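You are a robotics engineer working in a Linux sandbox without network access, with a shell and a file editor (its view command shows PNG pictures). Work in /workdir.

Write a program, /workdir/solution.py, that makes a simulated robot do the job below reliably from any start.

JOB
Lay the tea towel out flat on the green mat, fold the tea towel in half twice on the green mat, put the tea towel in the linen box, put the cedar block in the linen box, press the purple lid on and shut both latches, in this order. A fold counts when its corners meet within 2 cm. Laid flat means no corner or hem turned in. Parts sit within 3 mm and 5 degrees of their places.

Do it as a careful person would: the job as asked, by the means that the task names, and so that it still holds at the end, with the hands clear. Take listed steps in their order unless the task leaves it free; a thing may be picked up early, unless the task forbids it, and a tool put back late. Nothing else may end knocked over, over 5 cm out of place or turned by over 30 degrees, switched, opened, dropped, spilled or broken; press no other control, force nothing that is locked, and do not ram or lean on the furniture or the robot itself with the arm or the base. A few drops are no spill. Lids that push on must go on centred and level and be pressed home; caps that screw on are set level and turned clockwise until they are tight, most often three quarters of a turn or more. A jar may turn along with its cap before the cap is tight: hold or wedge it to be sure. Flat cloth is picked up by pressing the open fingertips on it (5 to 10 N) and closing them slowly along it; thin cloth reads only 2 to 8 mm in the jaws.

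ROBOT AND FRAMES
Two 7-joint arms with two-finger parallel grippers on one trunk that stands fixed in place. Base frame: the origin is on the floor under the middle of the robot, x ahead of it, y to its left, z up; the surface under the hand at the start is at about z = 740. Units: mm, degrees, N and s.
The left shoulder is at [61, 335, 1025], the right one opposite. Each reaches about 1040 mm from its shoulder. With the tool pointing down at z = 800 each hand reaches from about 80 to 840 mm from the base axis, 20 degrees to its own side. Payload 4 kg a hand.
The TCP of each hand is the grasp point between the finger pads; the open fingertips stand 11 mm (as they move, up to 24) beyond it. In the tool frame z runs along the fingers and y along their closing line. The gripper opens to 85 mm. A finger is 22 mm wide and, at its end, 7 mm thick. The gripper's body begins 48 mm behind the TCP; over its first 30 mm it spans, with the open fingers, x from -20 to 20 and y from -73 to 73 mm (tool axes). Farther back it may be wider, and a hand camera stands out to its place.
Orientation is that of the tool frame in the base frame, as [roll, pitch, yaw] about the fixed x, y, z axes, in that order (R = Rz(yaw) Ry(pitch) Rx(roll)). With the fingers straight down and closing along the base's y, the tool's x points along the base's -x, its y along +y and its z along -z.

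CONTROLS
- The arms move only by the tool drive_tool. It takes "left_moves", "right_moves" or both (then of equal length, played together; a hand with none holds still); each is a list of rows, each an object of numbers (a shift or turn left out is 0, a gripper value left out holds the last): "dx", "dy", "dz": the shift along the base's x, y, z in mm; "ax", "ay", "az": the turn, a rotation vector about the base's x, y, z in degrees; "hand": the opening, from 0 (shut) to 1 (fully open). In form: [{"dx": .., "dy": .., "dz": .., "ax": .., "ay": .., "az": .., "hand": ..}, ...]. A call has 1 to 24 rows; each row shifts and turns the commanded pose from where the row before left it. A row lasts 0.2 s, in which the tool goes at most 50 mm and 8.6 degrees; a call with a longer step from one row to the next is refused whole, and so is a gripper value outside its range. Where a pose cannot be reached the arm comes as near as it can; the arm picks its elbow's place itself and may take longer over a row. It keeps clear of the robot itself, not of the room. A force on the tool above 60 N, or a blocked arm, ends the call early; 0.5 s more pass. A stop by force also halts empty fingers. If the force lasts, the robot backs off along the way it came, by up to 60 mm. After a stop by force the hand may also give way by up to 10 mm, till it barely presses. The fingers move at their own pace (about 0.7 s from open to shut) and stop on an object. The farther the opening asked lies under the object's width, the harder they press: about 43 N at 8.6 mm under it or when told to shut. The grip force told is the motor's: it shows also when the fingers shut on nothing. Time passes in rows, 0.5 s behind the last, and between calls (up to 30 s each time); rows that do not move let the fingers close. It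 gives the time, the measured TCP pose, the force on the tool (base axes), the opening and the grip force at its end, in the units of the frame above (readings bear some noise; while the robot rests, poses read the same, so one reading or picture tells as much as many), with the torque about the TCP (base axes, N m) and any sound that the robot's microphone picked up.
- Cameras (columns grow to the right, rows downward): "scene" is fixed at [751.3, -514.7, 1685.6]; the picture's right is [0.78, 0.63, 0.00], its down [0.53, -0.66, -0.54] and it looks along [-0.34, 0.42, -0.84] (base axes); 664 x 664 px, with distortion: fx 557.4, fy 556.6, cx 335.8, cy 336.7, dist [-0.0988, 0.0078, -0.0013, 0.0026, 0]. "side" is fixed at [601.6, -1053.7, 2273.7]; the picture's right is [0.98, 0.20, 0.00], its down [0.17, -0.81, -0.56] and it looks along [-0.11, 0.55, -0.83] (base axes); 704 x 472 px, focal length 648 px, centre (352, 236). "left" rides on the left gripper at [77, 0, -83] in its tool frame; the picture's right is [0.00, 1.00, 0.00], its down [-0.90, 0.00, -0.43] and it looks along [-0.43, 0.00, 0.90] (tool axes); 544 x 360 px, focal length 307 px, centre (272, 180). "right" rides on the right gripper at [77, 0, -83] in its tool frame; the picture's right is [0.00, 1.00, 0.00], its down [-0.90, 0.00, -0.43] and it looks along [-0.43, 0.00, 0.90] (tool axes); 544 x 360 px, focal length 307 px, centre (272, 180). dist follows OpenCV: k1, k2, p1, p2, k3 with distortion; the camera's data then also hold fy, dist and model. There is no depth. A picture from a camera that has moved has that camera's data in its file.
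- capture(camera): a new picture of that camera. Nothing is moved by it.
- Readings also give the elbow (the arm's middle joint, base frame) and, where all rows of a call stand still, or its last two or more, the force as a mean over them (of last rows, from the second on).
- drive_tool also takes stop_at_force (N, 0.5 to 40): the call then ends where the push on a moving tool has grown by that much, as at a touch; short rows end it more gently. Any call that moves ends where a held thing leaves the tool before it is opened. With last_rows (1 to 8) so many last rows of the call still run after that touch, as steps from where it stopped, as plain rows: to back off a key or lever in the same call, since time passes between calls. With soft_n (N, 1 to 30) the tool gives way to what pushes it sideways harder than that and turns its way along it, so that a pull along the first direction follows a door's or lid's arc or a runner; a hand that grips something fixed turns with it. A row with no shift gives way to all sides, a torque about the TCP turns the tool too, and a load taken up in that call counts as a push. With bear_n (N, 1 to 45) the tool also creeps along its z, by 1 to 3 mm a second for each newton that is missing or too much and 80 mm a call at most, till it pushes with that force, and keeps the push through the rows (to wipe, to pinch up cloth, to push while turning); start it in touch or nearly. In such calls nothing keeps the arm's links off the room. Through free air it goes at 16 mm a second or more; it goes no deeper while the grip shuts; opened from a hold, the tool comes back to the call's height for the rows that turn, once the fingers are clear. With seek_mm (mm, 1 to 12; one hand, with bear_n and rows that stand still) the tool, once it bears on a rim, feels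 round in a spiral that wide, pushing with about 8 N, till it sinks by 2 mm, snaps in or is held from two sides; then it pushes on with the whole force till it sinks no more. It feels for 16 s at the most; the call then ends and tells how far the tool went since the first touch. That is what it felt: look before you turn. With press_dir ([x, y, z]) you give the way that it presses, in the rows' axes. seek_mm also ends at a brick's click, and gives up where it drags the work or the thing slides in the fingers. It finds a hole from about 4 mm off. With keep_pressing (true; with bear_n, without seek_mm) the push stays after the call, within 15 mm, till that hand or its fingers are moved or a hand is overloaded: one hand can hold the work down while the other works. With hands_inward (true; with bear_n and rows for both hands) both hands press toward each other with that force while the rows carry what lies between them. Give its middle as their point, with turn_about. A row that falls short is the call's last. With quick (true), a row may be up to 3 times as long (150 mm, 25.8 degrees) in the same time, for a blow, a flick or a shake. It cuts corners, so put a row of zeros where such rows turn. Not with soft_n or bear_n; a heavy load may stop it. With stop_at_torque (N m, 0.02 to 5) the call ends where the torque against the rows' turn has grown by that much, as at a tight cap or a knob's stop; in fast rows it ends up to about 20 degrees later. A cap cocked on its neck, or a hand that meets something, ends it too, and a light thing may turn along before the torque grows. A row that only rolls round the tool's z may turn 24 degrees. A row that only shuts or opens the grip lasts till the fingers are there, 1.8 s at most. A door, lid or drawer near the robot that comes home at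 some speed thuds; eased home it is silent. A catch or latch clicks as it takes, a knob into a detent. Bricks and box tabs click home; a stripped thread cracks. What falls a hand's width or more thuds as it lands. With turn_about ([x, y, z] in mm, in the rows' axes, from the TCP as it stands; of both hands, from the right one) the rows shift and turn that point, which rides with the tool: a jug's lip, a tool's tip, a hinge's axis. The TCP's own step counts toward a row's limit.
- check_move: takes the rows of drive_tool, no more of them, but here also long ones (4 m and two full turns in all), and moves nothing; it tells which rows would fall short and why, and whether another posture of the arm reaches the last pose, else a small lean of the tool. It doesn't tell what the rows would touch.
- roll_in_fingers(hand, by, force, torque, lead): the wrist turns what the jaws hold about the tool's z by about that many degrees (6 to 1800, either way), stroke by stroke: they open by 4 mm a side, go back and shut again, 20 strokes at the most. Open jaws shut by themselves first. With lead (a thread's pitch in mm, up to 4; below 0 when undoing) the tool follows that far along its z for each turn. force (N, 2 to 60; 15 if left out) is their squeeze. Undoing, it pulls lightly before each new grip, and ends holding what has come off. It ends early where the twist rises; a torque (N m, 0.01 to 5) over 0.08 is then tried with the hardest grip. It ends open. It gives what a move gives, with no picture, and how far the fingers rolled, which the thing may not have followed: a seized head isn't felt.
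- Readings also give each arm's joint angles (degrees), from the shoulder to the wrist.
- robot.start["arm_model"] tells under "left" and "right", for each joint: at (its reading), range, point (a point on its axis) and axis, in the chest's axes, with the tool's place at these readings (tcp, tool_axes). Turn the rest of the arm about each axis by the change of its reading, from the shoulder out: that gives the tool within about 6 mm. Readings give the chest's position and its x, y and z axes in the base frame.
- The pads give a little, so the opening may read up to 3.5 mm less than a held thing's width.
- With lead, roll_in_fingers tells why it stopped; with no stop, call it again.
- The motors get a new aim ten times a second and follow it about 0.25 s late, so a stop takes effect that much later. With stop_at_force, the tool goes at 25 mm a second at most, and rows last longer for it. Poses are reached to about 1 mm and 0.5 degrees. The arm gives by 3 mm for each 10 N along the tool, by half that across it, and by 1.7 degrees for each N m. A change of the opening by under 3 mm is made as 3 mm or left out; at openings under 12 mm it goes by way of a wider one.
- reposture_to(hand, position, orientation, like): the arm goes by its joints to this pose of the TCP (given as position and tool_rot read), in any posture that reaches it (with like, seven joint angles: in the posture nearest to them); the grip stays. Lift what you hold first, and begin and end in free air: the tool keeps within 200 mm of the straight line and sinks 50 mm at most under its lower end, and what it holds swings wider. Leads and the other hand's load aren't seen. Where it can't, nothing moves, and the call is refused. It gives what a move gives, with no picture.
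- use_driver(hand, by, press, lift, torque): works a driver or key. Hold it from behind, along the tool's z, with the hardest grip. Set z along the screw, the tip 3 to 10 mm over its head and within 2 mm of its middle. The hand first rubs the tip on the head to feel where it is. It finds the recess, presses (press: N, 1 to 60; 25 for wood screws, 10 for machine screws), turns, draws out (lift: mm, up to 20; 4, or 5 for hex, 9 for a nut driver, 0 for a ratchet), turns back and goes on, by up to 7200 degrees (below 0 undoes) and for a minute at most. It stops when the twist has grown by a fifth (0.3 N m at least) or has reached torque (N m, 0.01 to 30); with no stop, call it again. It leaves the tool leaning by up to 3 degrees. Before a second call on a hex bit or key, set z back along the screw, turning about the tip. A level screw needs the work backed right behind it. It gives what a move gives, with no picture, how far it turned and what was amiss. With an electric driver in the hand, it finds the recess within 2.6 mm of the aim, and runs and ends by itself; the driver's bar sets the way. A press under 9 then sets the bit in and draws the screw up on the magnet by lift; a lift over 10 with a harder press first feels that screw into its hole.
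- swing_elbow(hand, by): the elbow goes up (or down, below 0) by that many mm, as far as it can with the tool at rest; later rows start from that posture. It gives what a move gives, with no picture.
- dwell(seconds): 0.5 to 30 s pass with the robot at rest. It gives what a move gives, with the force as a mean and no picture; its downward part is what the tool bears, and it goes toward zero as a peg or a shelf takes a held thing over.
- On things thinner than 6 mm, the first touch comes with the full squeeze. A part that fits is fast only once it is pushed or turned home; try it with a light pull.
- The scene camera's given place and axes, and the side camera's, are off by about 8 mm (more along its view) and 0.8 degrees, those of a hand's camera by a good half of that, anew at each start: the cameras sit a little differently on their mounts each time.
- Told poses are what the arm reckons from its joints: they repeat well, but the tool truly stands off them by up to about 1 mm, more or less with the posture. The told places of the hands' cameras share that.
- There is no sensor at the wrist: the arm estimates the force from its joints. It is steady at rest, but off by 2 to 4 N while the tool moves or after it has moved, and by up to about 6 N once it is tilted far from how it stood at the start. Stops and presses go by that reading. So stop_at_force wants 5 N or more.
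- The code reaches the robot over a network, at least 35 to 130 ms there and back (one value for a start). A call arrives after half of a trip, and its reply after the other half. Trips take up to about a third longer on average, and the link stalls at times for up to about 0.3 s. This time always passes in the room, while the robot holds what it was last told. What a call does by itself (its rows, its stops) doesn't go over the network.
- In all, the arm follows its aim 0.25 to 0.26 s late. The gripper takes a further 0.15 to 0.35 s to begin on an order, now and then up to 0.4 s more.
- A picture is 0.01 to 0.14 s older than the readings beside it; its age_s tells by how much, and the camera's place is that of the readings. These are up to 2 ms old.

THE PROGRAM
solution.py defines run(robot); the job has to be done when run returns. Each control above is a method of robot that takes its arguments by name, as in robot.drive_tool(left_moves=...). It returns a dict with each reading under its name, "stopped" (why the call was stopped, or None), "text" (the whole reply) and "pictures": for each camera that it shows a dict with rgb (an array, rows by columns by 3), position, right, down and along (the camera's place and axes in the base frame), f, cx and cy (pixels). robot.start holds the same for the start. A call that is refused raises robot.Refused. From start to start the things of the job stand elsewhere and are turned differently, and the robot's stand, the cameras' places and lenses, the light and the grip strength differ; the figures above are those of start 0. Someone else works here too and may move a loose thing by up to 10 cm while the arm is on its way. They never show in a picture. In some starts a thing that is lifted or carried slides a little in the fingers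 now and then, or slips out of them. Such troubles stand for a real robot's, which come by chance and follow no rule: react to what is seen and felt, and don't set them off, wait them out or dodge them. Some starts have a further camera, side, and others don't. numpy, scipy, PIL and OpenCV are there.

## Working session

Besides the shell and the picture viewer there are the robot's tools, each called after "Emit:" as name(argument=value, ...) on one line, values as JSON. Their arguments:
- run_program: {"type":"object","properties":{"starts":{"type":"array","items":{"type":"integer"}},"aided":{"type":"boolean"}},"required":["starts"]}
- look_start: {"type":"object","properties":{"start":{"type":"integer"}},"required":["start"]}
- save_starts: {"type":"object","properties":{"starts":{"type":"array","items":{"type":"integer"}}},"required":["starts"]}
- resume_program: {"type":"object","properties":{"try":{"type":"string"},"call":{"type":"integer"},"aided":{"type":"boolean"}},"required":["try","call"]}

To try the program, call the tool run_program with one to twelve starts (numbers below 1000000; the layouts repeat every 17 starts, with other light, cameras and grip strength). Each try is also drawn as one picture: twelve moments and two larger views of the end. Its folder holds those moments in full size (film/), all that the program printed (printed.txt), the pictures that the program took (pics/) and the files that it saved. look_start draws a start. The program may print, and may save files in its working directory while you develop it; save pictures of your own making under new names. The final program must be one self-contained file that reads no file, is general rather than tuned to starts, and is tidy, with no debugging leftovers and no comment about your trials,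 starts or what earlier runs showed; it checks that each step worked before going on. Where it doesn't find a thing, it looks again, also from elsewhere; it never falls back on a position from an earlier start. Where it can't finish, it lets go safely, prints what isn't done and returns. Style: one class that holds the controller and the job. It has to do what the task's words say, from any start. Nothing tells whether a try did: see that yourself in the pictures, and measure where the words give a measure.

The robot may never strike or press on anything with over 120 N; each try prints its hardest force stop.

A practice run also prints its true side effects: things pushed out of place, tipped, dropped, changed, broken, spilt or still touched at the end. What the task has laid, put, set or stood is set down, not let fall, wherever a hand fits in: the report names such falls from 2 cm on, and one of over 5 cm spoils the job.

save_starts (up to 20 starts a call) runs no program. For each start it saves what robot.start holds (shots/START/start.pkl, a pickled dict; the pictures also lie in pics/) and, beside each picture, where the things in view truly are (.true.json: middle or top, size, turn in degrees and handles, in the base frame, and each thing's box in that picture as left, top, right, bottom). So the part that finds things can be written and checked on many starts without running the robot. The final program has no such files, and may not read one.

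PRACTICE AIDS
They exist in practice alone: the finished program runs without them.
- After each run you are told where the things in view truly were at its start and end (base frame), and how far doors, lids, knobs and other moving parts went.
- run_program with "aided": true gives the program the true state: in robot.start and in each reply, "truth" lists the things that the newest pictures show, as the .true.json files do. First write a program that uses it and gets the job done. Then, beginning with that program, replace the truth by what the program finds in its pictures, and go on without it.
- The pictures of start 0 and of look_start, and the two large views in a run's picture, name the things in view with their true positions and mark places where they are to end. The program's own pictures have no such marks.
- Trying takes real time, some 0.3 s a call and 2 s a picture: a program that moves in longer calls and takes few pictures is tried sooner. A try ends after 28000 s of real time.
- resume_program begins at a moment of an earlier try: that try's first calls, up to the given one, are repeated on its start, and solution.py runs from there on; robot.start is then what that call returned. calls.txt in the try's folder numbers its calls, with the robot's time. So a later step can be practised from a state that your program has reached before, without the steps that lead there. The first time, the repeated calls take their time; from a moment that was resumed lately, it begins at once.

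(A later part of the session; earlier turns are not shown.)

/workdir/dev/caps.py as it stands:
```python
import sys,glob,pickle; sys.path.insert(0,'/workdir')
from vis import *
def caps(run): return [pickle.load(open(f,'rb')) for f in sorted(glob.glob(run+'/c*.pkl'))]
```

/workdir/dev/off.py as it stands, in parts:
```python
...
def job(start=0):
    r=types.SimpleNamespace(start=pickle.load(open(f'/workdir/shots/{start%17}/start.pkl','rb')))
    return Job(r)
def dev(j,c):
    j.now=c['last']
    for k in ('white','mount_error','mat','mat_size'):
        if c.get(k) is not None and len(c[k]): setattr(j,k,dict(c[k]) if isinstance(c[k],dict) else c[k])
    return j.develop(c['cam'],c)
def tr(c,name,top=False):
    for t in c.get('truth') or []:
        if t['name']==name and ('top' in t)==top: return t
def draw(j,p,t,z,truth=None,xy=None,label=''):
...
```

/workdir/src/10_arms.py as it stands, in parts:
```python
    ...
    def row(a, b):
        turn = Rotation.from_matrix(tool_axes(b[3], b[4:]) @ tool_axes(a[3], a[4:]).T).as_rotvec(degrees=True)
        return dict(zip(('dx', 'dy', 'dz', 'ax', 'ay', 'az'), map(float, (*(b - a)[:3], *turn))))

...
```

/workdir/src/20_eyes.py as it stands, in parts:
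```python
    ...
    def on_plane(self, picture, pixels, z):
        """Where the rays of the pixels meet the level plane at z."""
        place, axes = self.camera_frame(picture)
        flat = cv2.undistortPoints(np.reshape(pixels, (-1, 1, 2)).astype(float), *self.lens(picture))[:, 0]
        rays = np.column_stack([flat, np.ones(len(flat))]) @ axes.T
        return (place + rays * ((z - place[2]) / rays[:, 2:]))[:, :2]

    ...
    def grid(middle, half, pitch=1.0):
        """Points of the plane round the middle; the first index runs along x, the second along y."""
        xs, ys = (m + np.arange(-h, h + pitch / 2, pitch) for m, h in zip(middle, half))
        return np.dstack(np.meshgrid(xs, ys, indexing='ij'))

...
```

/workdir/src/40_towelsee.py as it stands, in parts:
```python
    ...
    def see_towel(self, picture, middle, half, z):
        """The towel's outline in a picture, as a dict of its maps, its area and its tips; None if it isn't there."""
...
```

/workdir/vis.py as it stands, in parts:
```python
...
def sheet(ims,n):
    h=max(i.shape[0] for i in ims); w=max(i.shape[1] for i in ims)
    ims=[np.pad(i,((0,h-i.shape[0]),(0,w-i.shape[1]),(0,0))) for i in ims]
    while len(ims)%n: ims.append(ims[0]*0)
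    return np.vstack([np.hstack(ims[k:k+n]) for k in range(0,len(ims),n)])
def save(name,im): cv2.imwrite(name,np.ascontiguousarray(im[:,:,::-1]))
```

Emit:
run_program(starts=[0,2,5,7,9,12], aided=true)

```text
start 0: the program ran to its end; ended at 116 s after 54 calls; force stops 0; side effects: none; picture: runs/005_start0/film.png
truly, at the start (base frame, mm): tea towel middle [700.0, -63.0, 762.0], its own corners [[757.0, 39.0, 742.0], [650.0, -60.0, 741.0], [682.0, -189.0, 742.0], [801.0, -45.0, 741.0]], 24% lying open; green mat top [390.0, -20.0, 743.0], turned -90.0 degrees; linen box top [425.0, -368.0, 744.0], turned -180.0 degrees; cedar block middle [664.0, 218.0, 749.0], turned -156.0 degrees; linen box lid middle [390.0, 338.0, 749.0], turned -180.0 degrees; linen box middle [425.0, -368.0, 775.0], turned -180.0 degrees; linen box right latch middle [262.0, -368.0, 784.0], turned to 118.0 degrees (shut 0.0, open 120.0); linen box left latch middle [589.0, -368.0, 784.0], turned to 118.0 degrees (shut 0.0, open 120.0); tennis ball middle [656.0, -239.0, 778.0], turned 125.0 degrees; ball dish middle [656.0, -239.0, 755.0], turned -55.0 degrees
truly, at the end (base frame, mm): tea towel middle [400.0, -109.0, 750.0], its own corners [[534.0, 8.0, 744.0], [265.0, -145.0, 756.0], [261.0, -135.0, 768.0], [567.0, -34.0, 749.0]], 40% lying open; green mat top [390.0, -20.0, 743.0], turned -90.0 degrees; linen box top [425.0, -368.0, 744.0], turned -180.0 degrees; cedar block middle [664.0, 218.0, 749.0], turned -156.0 degrees; linen box lid middle [390.0, 338.0, 749.0], turned -180.0 degrees; linen box middle [425.0, -368.0, 775.0], turned -180.0 degrees; linen box right latch middle [262.0, -368.0, 784.0], turned to 118.0 degrees (shut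 0.0, open 120.0); linen box left latch middle [589.0, -368.0, 784.0], turned to 118.0 degrees (shut 0.0, open 120.0); tennis ball middle [676.0, -220.0, 778.0], turned 126.0 degrees; ball dish middle [667.0, -223.0, 755.0], turned -56.0 degrees; yellow t-shirt middle [725.0, -634.0, 776.0], its own corners (two of the hem, then the upper outer ends) [[656.0, -636.0, 745.0], [713.0, -634.0, 745.0], [753.0, -731.0, 745.0], [665.0, -556.0, 750.0]], the middle of its top edge [832.0, -649.0, 746.0], 21% lying open
truly, parts that move: linen box right latch turns from 0 (shut) to 120 (open) degrees: 118 at the start, 118 to 118 on the way, 118 at the end; linen box left latch turns from 0 (shut) to 120 (open) degrees: 118 at the start, 118 to 118 on the way, 118 at the end

start 2: the program ran to its end; ended at 154 s after 64 calls; force stops 0; side effects: none; picture: runs/005_start2/film.png
truly, at the start (base frame, mm): tea towel middle [727.0, -22.0, 760.0], its own corners [[772.0, 93.0, 742.0], [671.0, -14.0, 742.0], [683.0, -144.0, 741.0], [844.0, 28.0, 741.0]], 24% lying open; green mat top [440.0, 30.0, 743.0], turned -90.0 degrees; linen box top [475.0, -318.0, 744.0], turned -180.0 degrees; cedar block middle [697.0, 237.0, 749.0], turned -26.0 degrees; linen box lid middle [440.0, 388.0, 749.0], turned -180.0 degrees; linen box middle [475.0, -318.0, 775.0], turned -180.0 degrees; linen box right latch middle [312.0, -318.0, 784.0], turned to 118.0 degrees (shut 0.0, open 120.0); linen box left latch middle [639.0, -318.0, 784.0], turned to 118.0 degrees (shut 0.0, open 120.0); tennis ball middle [699.0, -259.0, 778.0], turned 104.0 degrees
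truly, at the end (base frame, mm): tea towel middle [535.0, 36.0, 747.0], its own corners [[574.0, 257.0, 775.0], [404.0, -46.0, 745.0], [577.0, -201.0, 750.0], [397.0, 120.0, 753.0]], 57% lying open; green mat top [440.0, 30.0, 743.0], turned -90.0 degrees; linen box top [474.0, -332.0, 744.0], turned 174.0 degrees; cedar block middle [697.0, 237.0, 749.0], turned -26.0 degrees; linen box lid middle [440.0, 388.0, 749.0], turned -180.0 degrees; linen box right latch middle [312.0, -316.0, 784.0], turned to 118.2 degrees (shut 0.0, open 120.0); linen box middle [474.0, -332.0, 775.0], turned 174.0 degrees; linen box left latch middle [637.0, -348.0, 784.0], turned to 118.3 degrees (shut 0.0, open 120.0); tennis ball middle [699.0, -259.0, 778.0], turned 104.0 degrees; ball dish middle [699.0, -259.0, 755.0], turned -76.0 degrees
truly, parts that move: linen box right latch turns from 0 (shut) to 120 (open) degrees: 118 at the start, 118 to 118.2 on the way, 118.2 at the end; linen box left latch turns from 0 (shut) to 120 (open) degrees: 118 at the start, 118 to 118.3 on the way, 118.3 at the end

start 5: the program ran to its end; ended at 151 s after 60 calls; force stops 0; side effects: none; picture: runs/005_start5/film.png
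truly, at the start (base frame, mm): tea towel middle [771.0, -15.0, 762.0], its own corners [[732.0, 114.0, 742.0], [717.0, -35.0, 741.0], [834.0, -85.0, 741.0], [838.0, 52.0, 741.0]], 23% lying open; green mat top [490.0, 30.0, 743.0], turned -90.0 degrees; linen box top [525.0, -318.0, 744.0], turned 180.0 degrees; cedar block middle [746.0, 441.0, 749.0], turned -73.0 degrees; linen box lid middle [490.0, 388.0, 749.0], turned 180.0 degrees; linen box middle [525.0, -318.0, 775.0], turned 180.0 degrees; linen box right latch middle [362.0, -318.0, 784.0], turned to 118.0 degrees (shut 0.0, open 120.0); linen box left latch middle [688.0, -318.0, 784.0], turned to 118.0 degrees (shut 0.0, open 120.0); tennis ball middle [750.0, -274.0, 778.0], turned 108.0 degrees; ball dish middle [750.0, -274.0, 755.0], turned -72.0 degrees; pawn middle [495.0, 777.0, 760.0], turned -83.0 degrees
truly, at the end (base frame, mm): tea towel middle [562.0, -15.0, 755.0], its own corners [[709.0, 27.0, 741.0], [517.0, 28.0, 753.0], [392.0, -117.0, 744.0], [694.0, 32.0, 751.0]], 33% lying open; green mat top [490.0, 30.0, 743.0], turned -90.0 degrees; linen box top [523.0, -340.0, 744.0], turned 180.0 degrees; cedar block middle [746.0, 441.0, 749.0], turned -73.0 degrees; linen box lid middle [490.0, 388.0, 749.0], turned 180.0 degrees; linen box right latch middle [360.0, -339.0, 784.0], turned to 120.0 degrees (shut 0.0, open 120.0); linen box middle [523.0, -340.0, 775.0], turned 180.0 degrees; linen box left latch middle [687.0, -341.0, 784.0], turned to 120.0 degrees (shut 0.0, open 120.0); tennis ball middle [750.0, -274.0, 778.0], turned 108.0 degrees
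truly, parts that move: linen box right latch turns from 0 (shut) to 120 (open) degrees: 118 at the start, 118 to 120 on the way, 120 at the end; linen box left latch turns from 0 (shut) to 120 (open) degrees: 118 at the start, 118 to 120 on the way, 120 at the end

start 7: the program ran to its end; ended at 135 s after 58 calls; force stops 0; side effects: none; picture: runs/005_start7/film.png
truly, at the start (base frame, mm): tea towel middle [682.0, -51.0, 761.0], its own corners [[666.0, 73.0, 742.0], [637.0, -73.0, 741.0], [721.0, -180.0, 741.0], [779.0, 17.0, 741.0]], 25% lying open; green mat top [390.0, -20.0, 743.0], turned -90.0 degrees; linen box top [425.0, -368.0, 744.0], turned -180.0 degrees; cedar block middle [571.0, 340.0, 749.0], turned -98.0 degrees; linen box lid middle [390.0, 338.0, 749.0], turned -180.0 degrees; linen box middle [425.0, -368.0, 775.0], turned -180.0 degrees; linen box right latch middle [262.0, -368.0, 784.0], turned to 118.0 degrees (shut 0.0, open 120.0); linen box left latch middle [589.0, -368.0, 784.0], turned to 118.0 degrees (shut 0.0, open 120.0); tennis ball middle [667.0, -262.0, 778.0], turned 104.0 degrees; ball dish middle [667.0, -262.0, 755.0], turned -76.0 degrees
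truly, at the end (base frame, mm): tea towel middle [474.0, -14.0, 747.0], its own corners [[464.0, -246.0, 744.0], [324.0, 109.0, 744.0], [570.0, 169.0, 749.0], [425.0, -120.0, 765.0]], 65% lying open; green mat top [390.0, -20.0, 743.0], turned -90.0 degrees; linen box top [422.0, -380.0, 744.0], turned 178.0 degrees; cedar block middle [571.0, 340.0, 749.0], turned -98.0 degrees; linen box lid middle [390.0, 338.0, 749.0], turned -180.0 degrees; linen box middle [422.0, -380.0, 775.0], turned 178.0 degrees; linen box right latch middle [259.0, -374.0, 784.0], turned to 120.0 degrees (shut 0.0, open 120.0); linen box left latch middle [585.0, -385.0, 784.0], turned to 120.0 degrees (shut 0.0, open 120.0); tennis ball middle [667.0, -262.0, 778.0], turned 104.0 degrees; ball dish middle [667.0, -262.0, 755.0], turned -76.0 degrees
truly, parts that move: linen box right latch turns from 0 (shut) to 120 (open) degrees: 118 at the start, 118 to 120 on the way, 120 at the end; linen box left latch turns from 0 (shut) to 120 (open) degrees: 118 at the start, 118 to 120 on the way, 120 at the end

start 9: the program ran to its end; ended at 135 s after 57 calls; force stops 0; side effects: none; picture: runs/005_start9/film.png
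truly, at the start (base frame, mm): tea towel middle [688.0, -49.0, 761.0], its own corners [[744.0, 52.0, 742.0], [634.0, -41.0, 741.0], [675.0, -171.0, 741.0], [787.0, -7.0, 741.0]], 25% lying open; green mat top [390.0, -20.0, 743.0], turned -90.0 degrees; linen box top [425.0, -368.0, 744.0], turned -180.0 degrees; cedar block middle [697.0, 321.0, 749.0], turned -44.0 degrees; linen box lid middle [390.0, 338.0, 749.0], turned -180.0 degrees; linen box middle [425.0, -368.0, 775.0], turned -180.0 degrees; linen box right latch middle [262.0, -368.0, 784.0], turned to 118.0 degrees (shut 0.0, open 120.0); linen box left latch middle [589.0, -368.0, 784.0], turned to 118.0 degrees (shut 0.0, open 120.0); tennis ball middle [664.0, -299.0, 778.0], turned 114.0 degrees; ball dish middle [664.0, -299.0, 755.0], turned -66.0 degrees
truly, at the end (base frame, mm): tea towel middle [309.0, -49.0, 751.0], its own corners [[362.0, 161.0, 744.0], [305.0, -184.0, 744.0], [395.0, -166.0, 744.0], [317.0, 88.0, 745.0]], 40% lying open; green mat top [390.0, -20.0, 743.0], turned -90.0 degrees; linen box top [437.0, -372.0, 744.0], turned -174.0 degrees; cedar block middle [697.0, 321.0, 749.0], turned -44.0 degrees; linen box lid middle [390.0, 338.0, 749.0], turned -180.0 degrees; linen box middle [437.0, -372.0, 775.0], turned -174.0 degrees; linen box right latch middle [274.0, -388.0, 784.0], turned to 120.0 degrees (shut 0.0, open 120.0); linen box left latch middle [599.0, -355.0, 784.0], turned to 120.0 degrees (shut 0.0, open 120.0); tennis ball middle [664.0, -299.0, 778.0], turned 114.0 degrees; ball dish middle [664.0, -299.0, 755.0], turned -66.0 degrees
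truly, parts that move: linen box right latch turns from 0 (shut) to 120 (open) degrees: 118 at the start, 118 to 120 on the way, 120 at the end; linen box left latch turns from 0 (shut) to 120 (open) degrees: 118 at the start, 118 to 120 on the way, 120 at the end

start 12: the program ran to its end; ended at 152 s after 61 calls; force stops 0; side effects: none; picture: runs/005_start12/film.png
truly, at the start (base frame, mm): tea towel middle [658.0, 52.0, 763.0], its own corners [[638.0, 179.0, 742.0], [605.0, 30.0, 741.0], [683.0, -66.0, 741.0], [743.0, 110.0, 741.0]], 24% lying open; green mat top [390.0, 30.0, 743.0], turned -90.0 degrees; linen box top [425.0, -318.0, 744.0], turned -180.0 degrees; cedar block middle [586.0, 323.0, 749.0], turned -42.0 degrees; linen box lid middle [390.0, 388.0, 749.0], turned -180.0 degrees; linen box left latch middle [589.0, -318.0, 784.0], turned to 118.0 degrees (shut 0.0, open 120.0); linen box middle [425.0, -318.0, 775.0], turned -180.0 degrees; tennis ball middle [676.0, -207.0, 778.0], turned 59.0 degrees; ball dish middle [676.0, -207.0, 755.0], turned -121.0 degrees; linen box right latch middle [262.0, -318.0, 784.0], turned to 118.0 degrees (shut 0.0, open 120.0)
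truly, at the end (base frame, mm): tea towel middle [478.0, 23.0, 752.0], its own corners [[529.0, -91.0, 744.0], [442.0, 158.0, 747.0], [415.0, 214.0, 744.0], [420.0, -117.0, 745.0]], 41% lying open; green mat top [390.0, 30.0, 743.0], turned -90.0 degrees; linen box top [425.0, -318.0, 744.0], turned -180.0 degrees; cedar block middle [586.0, 323.0, 749.0], turned -42.0 degrees; linen box lid middle [390.0, 388.0, 749.0], turned -180.0 degrees; linen box middle [425.0, -318.0, 775.0], turned -180.0 degrees; linen box right latch middle [262.0, -318.0, 784.0], turned to 118.0 degrees (shut 0.0, open 120.0); linen box left latch middle [589.0, -318.0, 784.0], turned to 118.0 degrees (shut 0.0, open 120.0); tennis ball middle [676.0, -207.0, 778.0], turned 59.0 degrees; yellow t-shirt middle [725.0, -584.0, 776.0], its own corners (two of the hem, then the upper outer ends) [[656.0, -586.0, 745.0], [713.0, -584.0, 745.0], [753.0, -681.0, 745.0], [664.0, -506.0, 750.0]], the middle of its top edge [832.0, -599.0, 746.0], 21% lying open; ball dish middle [676.0, -207.0, 755.0], turned -121.0 degrees; wash basket middle [730.0, -595.0, 777.0], turned -90.0 degrees
truly, parts that move: linen box left latch turns from 0 (shut) to 120 (open) degrees: 118 at the start, 118 to 118 on the way, 118 at the end; linen box right latch turns from 0 (shut) to 120 (open) degrees: 118 at the start, 118 to 118 on the way, 118 at the end
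```

```bash
cd /workdir; cat > dev/tv.py <<'E'
from off import *
run=sys.argv[1]; n=int(sys.argv[2]); sc=float(sys.argv[3]); tags=sys.argv[4].split(',') if len(sys.argv)>4 else ['look_at_heap','look_at_mat']
ims=[]
for r in sorted(glob.glob(f'runs/{run}*')):
    s=int(r.split('start')[1]); j=job(s); row=[]
    for i,c in enumerate(caps(r)):
        if c['tag'] in tags:
            p=dev(j,c)
            if c['tag']=='look_at_heap':
                mid=j.on_plane(p,[[272,125]],740)[0]; half=(190,250); z=742
            else: mid=j.mat[:2]+[20,0]; half=(190,250); z=745
            t=j.see_towel(p,mid,half,z)
            row.append(cv2.resize(draw(j,p,t,z,tr(c,'tea towel'),j.grid(mid,half),f'{s}:{i+1}'),None,fx=sc,fy=sc,interpolation=cv2.INTER_AREA))
    if row: ims+=row+[row[0]*0]*(-len(row)%n)
save('v/a.png',sheet(ims,n))
E
python3 dev/tv.py 005 5 0.72; grep -hE "rms|span|Error|ONE" runs/005*/log.txt | cut -c1-200
```

```text
[13s 22r] mat [389.9, -20.0, 0.1] [318.8, 450.0] [2.9, -0.2, -6.6, -0.5, -0.1, -0.1] [-1.4, -0.2, -0.5, 0.0, 0.2, -0.4] rms 0.3 481 [390.0, -20.0, 743.0]
[46s 90r] ONE
[14s 20r] mat [390.6, 30.4, -0.1] [320.3, 450.0] [-0.6, 3.5, -8.3, -0.0, -1.0, 0.1] [-4.4, -0.5, 3.1, -0.3, 0.5, 0.4] rms 0.6 471 [390.0, 30.0, 743.0]
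[18s 24r] ONE
[47s 122r] ONE
[82s 214r] ONE
[138s 427r] span 332.7 trail -1
[11s 17r] mat [440.8, 30.3, -0.1] [317.4, 449.5] [5.0, 3.4, -4.4, 0.2, -0.1, -0.1] [3.3, -0.4, 2.5, -0.3, 0.6, 0.3] rms 0.3 531 [440.0, 30.0, 743.0]
[94s 206r] span 434.8 trail 1
[138s 362r] span 441.5 trail -1
[21s 25r] mat [489.8, 30.2, -0.0] [318.4, 449.9] [0.8, 3.0, 5.8, 0.3, -0.3, -0.1] [-2.9, -3.6, -5.2, 0.1, -0.1, -0.2] rms 0.3 525 [490.0, 30.0, 743.0]
[48s 110r] span 429.7 trail 1
[64s 169r] ONE
[98s 294r] ONE
[117s 325r] ONE
[12s 18r] mat [389.7, -19.1, 0.2] [318.7, 451.1] [5.0, -2.0, 4.5, -0.2, -0.2, -0.2] [-6.7, 5.2, 5.3, 0.1, -0.0, 0.2] rms 0.3 456 [390.0, -20.0, 743.0]
[16s 23r] ONE
[44s 78r] ONE
[99s 237r] span 377.4 trail 1
[17s 26r] mat [390.5, -20.0, -0.0] [319.7, 450.1] [3.4, 5.8, -7.5, 0.4, 0.1, 0.4] [-7.2, 2.9, 3.8, -0.4, 0.1, -0.2] rms 0.3 501 [390.0, -20.0, 743.0]
[21s 31r] ONE
[120s 333r] span 286.8 trail 1
```

View /workdir/v/a.png

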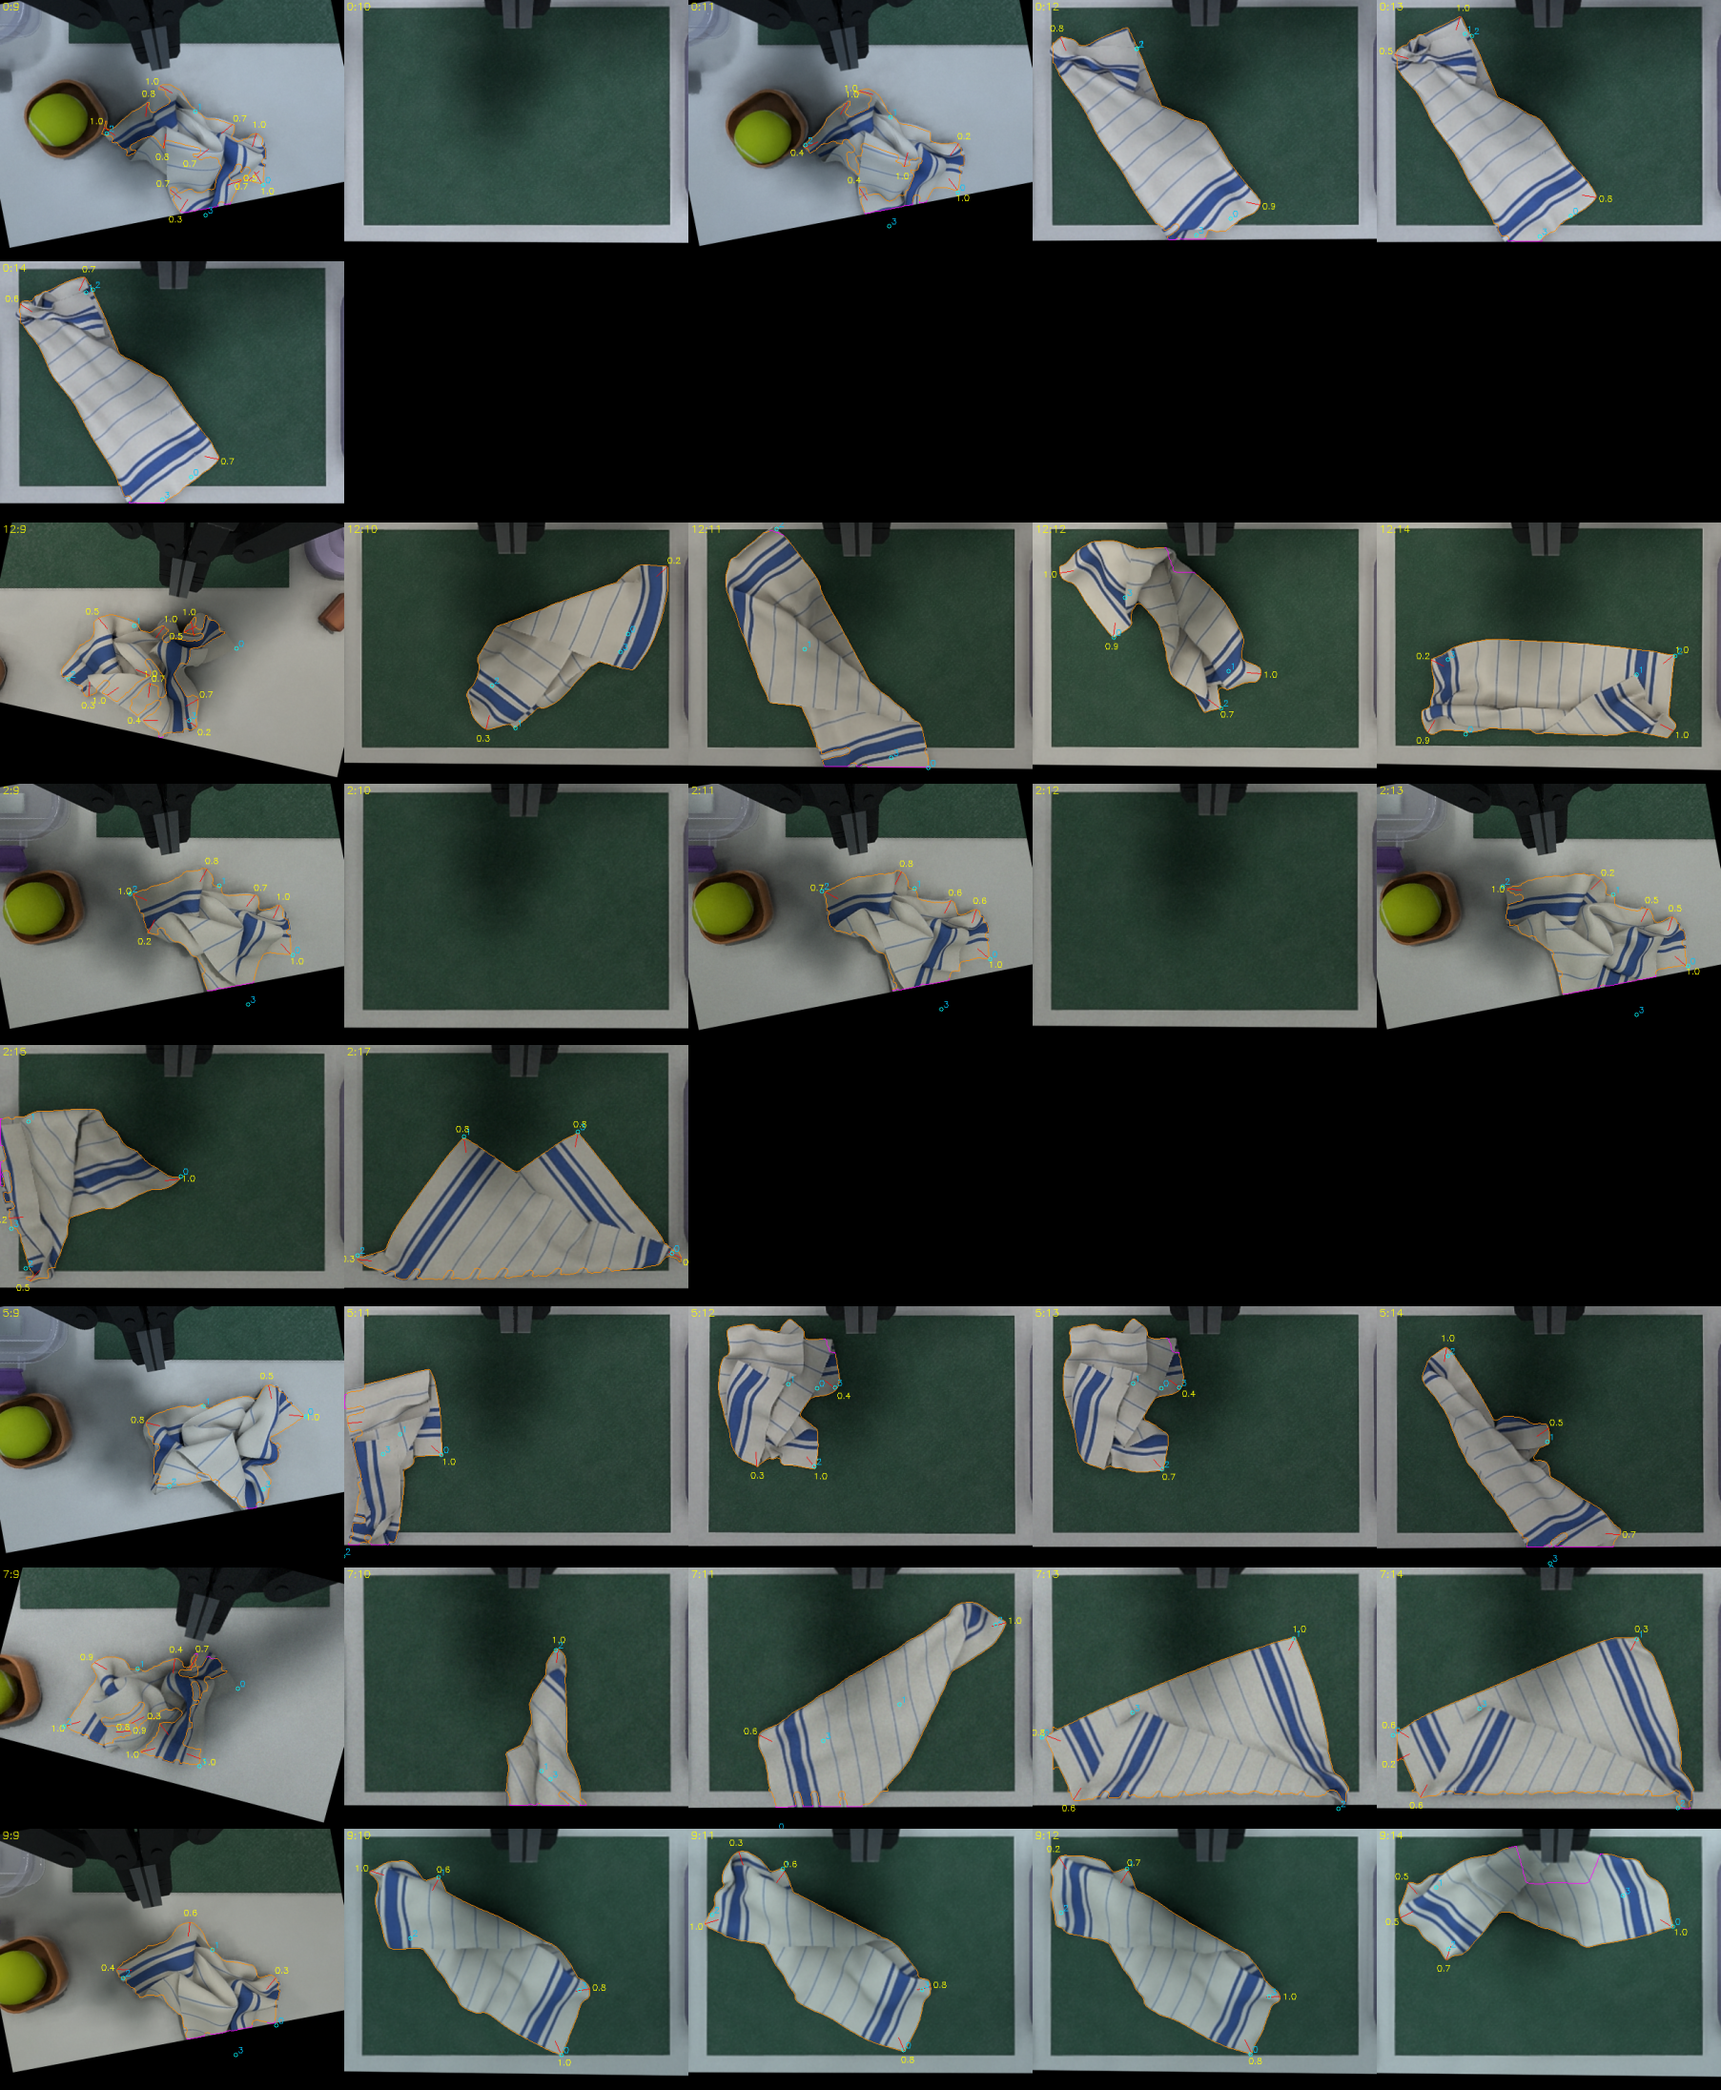

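```bash
cd /workdir && cat mk.sh && cat src/00_head.py src/10_arms.py
```

```text
#!/bin/sh
cd /workdir; cat src/[0-8]*.py dev/devjob.py dev/$1.py > solution.py; python3 -m py_compile solution.py; date
"""Spreads and folds a tea towel, packs it into the linen box with a cedar block and latches the lid.

A pose is an array [x, y, z, yaw, lean_x, lean_y]. With yaw 0 the fingers close along the base's y
and the hand camera looks ahead; the lean (degrees) tips the fingers from straight down toward x and y.
Pictures are judged by their tone: warmth (log R/B), greenness and log brightness, all against the table.
"""
import math

import cv2
import numpy as np
from scipy import ndimage
from scipy.optimize import least_squares
from scipy.spatial.transform import Rotation

SIDE = {'left': 1, 'right': -1}
TABLE_Z = 740.0
MAT_Z = TABLE_Z + 3
MAT_SIZE = (320.0, 450.0)
CAMERA_AT = np.array([77.0, 0.0, -83.0])
CAMERA_DIP = 25.5
UPPER_ARM, FOREARM, WRIST_TO_TCP = 420.8, 314.4, 309.5
PINCH_WIDTH, PINCH_DEPTH, PINCH_HEIGHT = 36.0, 28.0, 22.0
LONGEST_SPAN = 440.0


class Unfinished(Exception):
    """A step of the job could not be done."""


def unit(v):
    v = np.asarray(v, float)
    return v / (np.linalg.norm(v) + 1e-12)


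def norm(v):
    return float(np.linalg.norm(v))


def heading(v):
    return math.degrees(math.atan2(v[1], v[0]))


def toward(degrees):
    return np.array([math.cos(math.radians(degrees)), math.sin(math.radians(degrees))])


def wrap(degrees, period=360.0):
    return (degrees + period / 2) % period - period / 2


def turn2(degrees):
    return np.column_stack([toward(degrees), toward(degrees + 90)])


def tool_axes(yaw, lean):
    tip = Rotation.from_rotvec([lean[1], -lean[0], 0], degrees=True)
    return (tip * Rotation.from_euler('z', yaw, degrees=True)).as_matrix() @ np.diag([-1.0, 1.0, -1.0])


def shifted(pose, dx=0.0, dy=0.0, dz=0.0):
    return pose + [dx, dy, dz, 0, 0, 0]


class Job:
    """The controller of both arms, the eyes, and the steps of the job."""

    def __init__(self, robot):
        self.robot = robot
        self.now = robot.start
        self.shoulder = {hand: np.add(robot.start['arm_model'][hand]['point'][1], robot.start['chest position'])
                         for hand in SIDE}
        self.white = {}
        self.mount_error = {}
        self.mat = None
        self.mat_size = np.array(MAT_SIZE)

    def say(self, *words):
        print(*words)

    # ---------------------------------------------------------------- arms

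    def pose(self, hand):
        """The measured pose, with the yaw counted as the wrist is wound."""
        place = np.array(self.now[hand + '_position'], float)
        axes = Rotation.from_euler('xyz', self.now[hand + '_tool_rot'], degrees=True).as_matrix()
        lean = unit(axes[:2, 2]) * math.degrees(math.acos(min(1.0, -axes[2, 2])))
        yaw = -heading(tool_axes(0, lean).T @ axes[:, 0])
        wound = self.bearing(hand, place) + SIDE[hand] * (180 - self.now[hand + '_joint angles'][6])
        return np.r_[place, wound + wrap(yaw - wound), lean]

    def opening(self, hand):
        return self.now[hand + '_gripper_width']

    def force(self, hand):
        return np.array(self.now[hand + '_ft_force'], float)

    def bearing(self, hand, place):
        return heading(np.asarray(place)[:2] - self.shoulder[hand][:2])

    def winding(self, hand, place, yaw):
        """How far the wrist stands from the middle of its range at this yaw."""
        return wrap(yaw - self.bearing(hand, place) - SIDE[hand] * 175)

    def reaches(self, hand, place, lean):
        fingers = tool_axes(0, lean)[:, 2]
        span = np.asarray(place) - WRIST_TO_TCP * fingers - self.shoulder[hand]
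        length = norm(span)
        if not 258 < length < 718:
            return False
        rise = math.atan2(span[2], norm(span[:2])) - math.acos(
            (length ** 2 + FOREARM ** 2 - UPPER_ARM ** 2) / (2 * length * FOREARM))
        forearm = np.r_[unit(span[:2]) * math.cos(rise), math.sin(rise)]
        return forearm @ fingers > math.cos(math.radians(110))

    def least_lean(self, hand, place, way=None, most=60):
        """The smallest lean along `way` with which the hand reaches the place, or None."""
        way = toward(self.bearing(hand, place)) if way is None else way
        for degrees in sorted(range(-most, most + 1, 2), key=abs):
            if self.reaches(hand, place, way * degrees):
                return way * degrees
        return None

    def aim(self, hand, place, yaw, lean=None):
        """A pose at the place; without a lean it leans as little as the arm's reach allows."""
        if lean is None:
            lean = self.least_lean(hand, place)
        if lean is None:
            raise Unfinished('a place is out of reach')
        return np.r_[place, self.bearing(hand, place) + SIDE[hand] * 175 + self.winding(hand, place, yaw), lean]

    def drive(self, rows, **options):
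        """Plays rows, given by hand; tells whether they ran to their end."""
        for first in range(0, len(next(iter(rows.values()))), 24):
            moves = {hand + '_moves': part[first:first + 24] for hand, part in rows.items()}
            self.now = self.robot.drive_tool(**moves, **options)
            if self.now['stopped']:
                return False
        return True

    def move(self, ways, opening=None, step=45.0, settle=0, **options):
        """Moves hands together through their poses; tells whether they all arrived."""
        ways = {hand: np.atleast_2d(np.array(way, float)) for hand, way in ways.items()}
        paths = {hand: [self.pose(hand)] for hand in ways}
        for leg in range(max(map(len, ways.values()))):
            change = {hand: way[min(leg, len(way) - 1)] - paths[hand][-1] for hand, way in ways.items()}
            count = max(math.ceil(max(norm(c[:3]) / step, norm(c[3:]) / 8, 0.01)) for c in change.values())
            for hand, path in paths.items():
                path += [path[-1] + change[hand] * (k + 1) / count for k in range(count)]
        rows = {}
        for hand, path in paths.items():
            rows[hand] = [self.row(a, b) for a, b in zip(path, path[1:])] + [{} for _ in range(settle)]
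            width = opening.get(hand) if isinstance(opening, dict) else opening
            if width is not None:
                rows[hand][0]['hand'] = min(1.0, width / 85)
        if not self.drive(rows, **options):
            return False
        errors = [self.pose(hand) - way[-1] for hand, way in ways.items()]
        return all(norm(e[:3]) < 10 and norm(e[3:]) < 5 for e in errors)

    @staticmethod
    def row(a, b):
        turn = Rotation.from_matrix(tool_axes(b[3], b[4:]) @ tool_axes(a[3], a[4:]).T).as_rotvec(degrees=True)
        return dict(zip(('dx', 'dy', 'dz', 'ax', 'ay', 'az'), map(float, (*(b - a)[:3], *turn))))

    def travel(self, ways, **options):
        """Moves through free air; a hand that falls short is sent on once more."""
        if self.move(ways, **options):
            return True
        ends = {hand: np.atleast_2d(way)[-1] for hand, way in ways.items()}
        return all([self.move({hand: end}) for hand, end in ends.items()])

    def lift(self, hands, height, **options):
        return self.move({hand: shifted(self.pose(hand), dz=height) for hand in hands}, **options)

    def grip(self, hands, width):
        self.drive({hand: [{'hand': min(1.0, width / 85)}] for hand in hands})

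    def rest_pose(self, hand):
        """A pose beside the mat that leaves room for the other arm."""
        return self.aim(hand, [400, SIDE[hand] * 430, TABLE_Z + 270], SIDE[hand] * 180, (10, 0))

    def unwind(self, hand):
        """Brings the arm into its working posture: elbow up, wrist in the middle of its range."""
        place = self.rest_pose(hand)[:3]
        try:
            self.now = self.robot.reposture_to(hand=hand, position=place.tolist(), orientation=[180, 0, 0],
                                               like=[-15, 10, 0, 100, 0, 70, 10])
        except self.robot.Refused:
            self.travel({hand: self.rest_pose(hand)})
```

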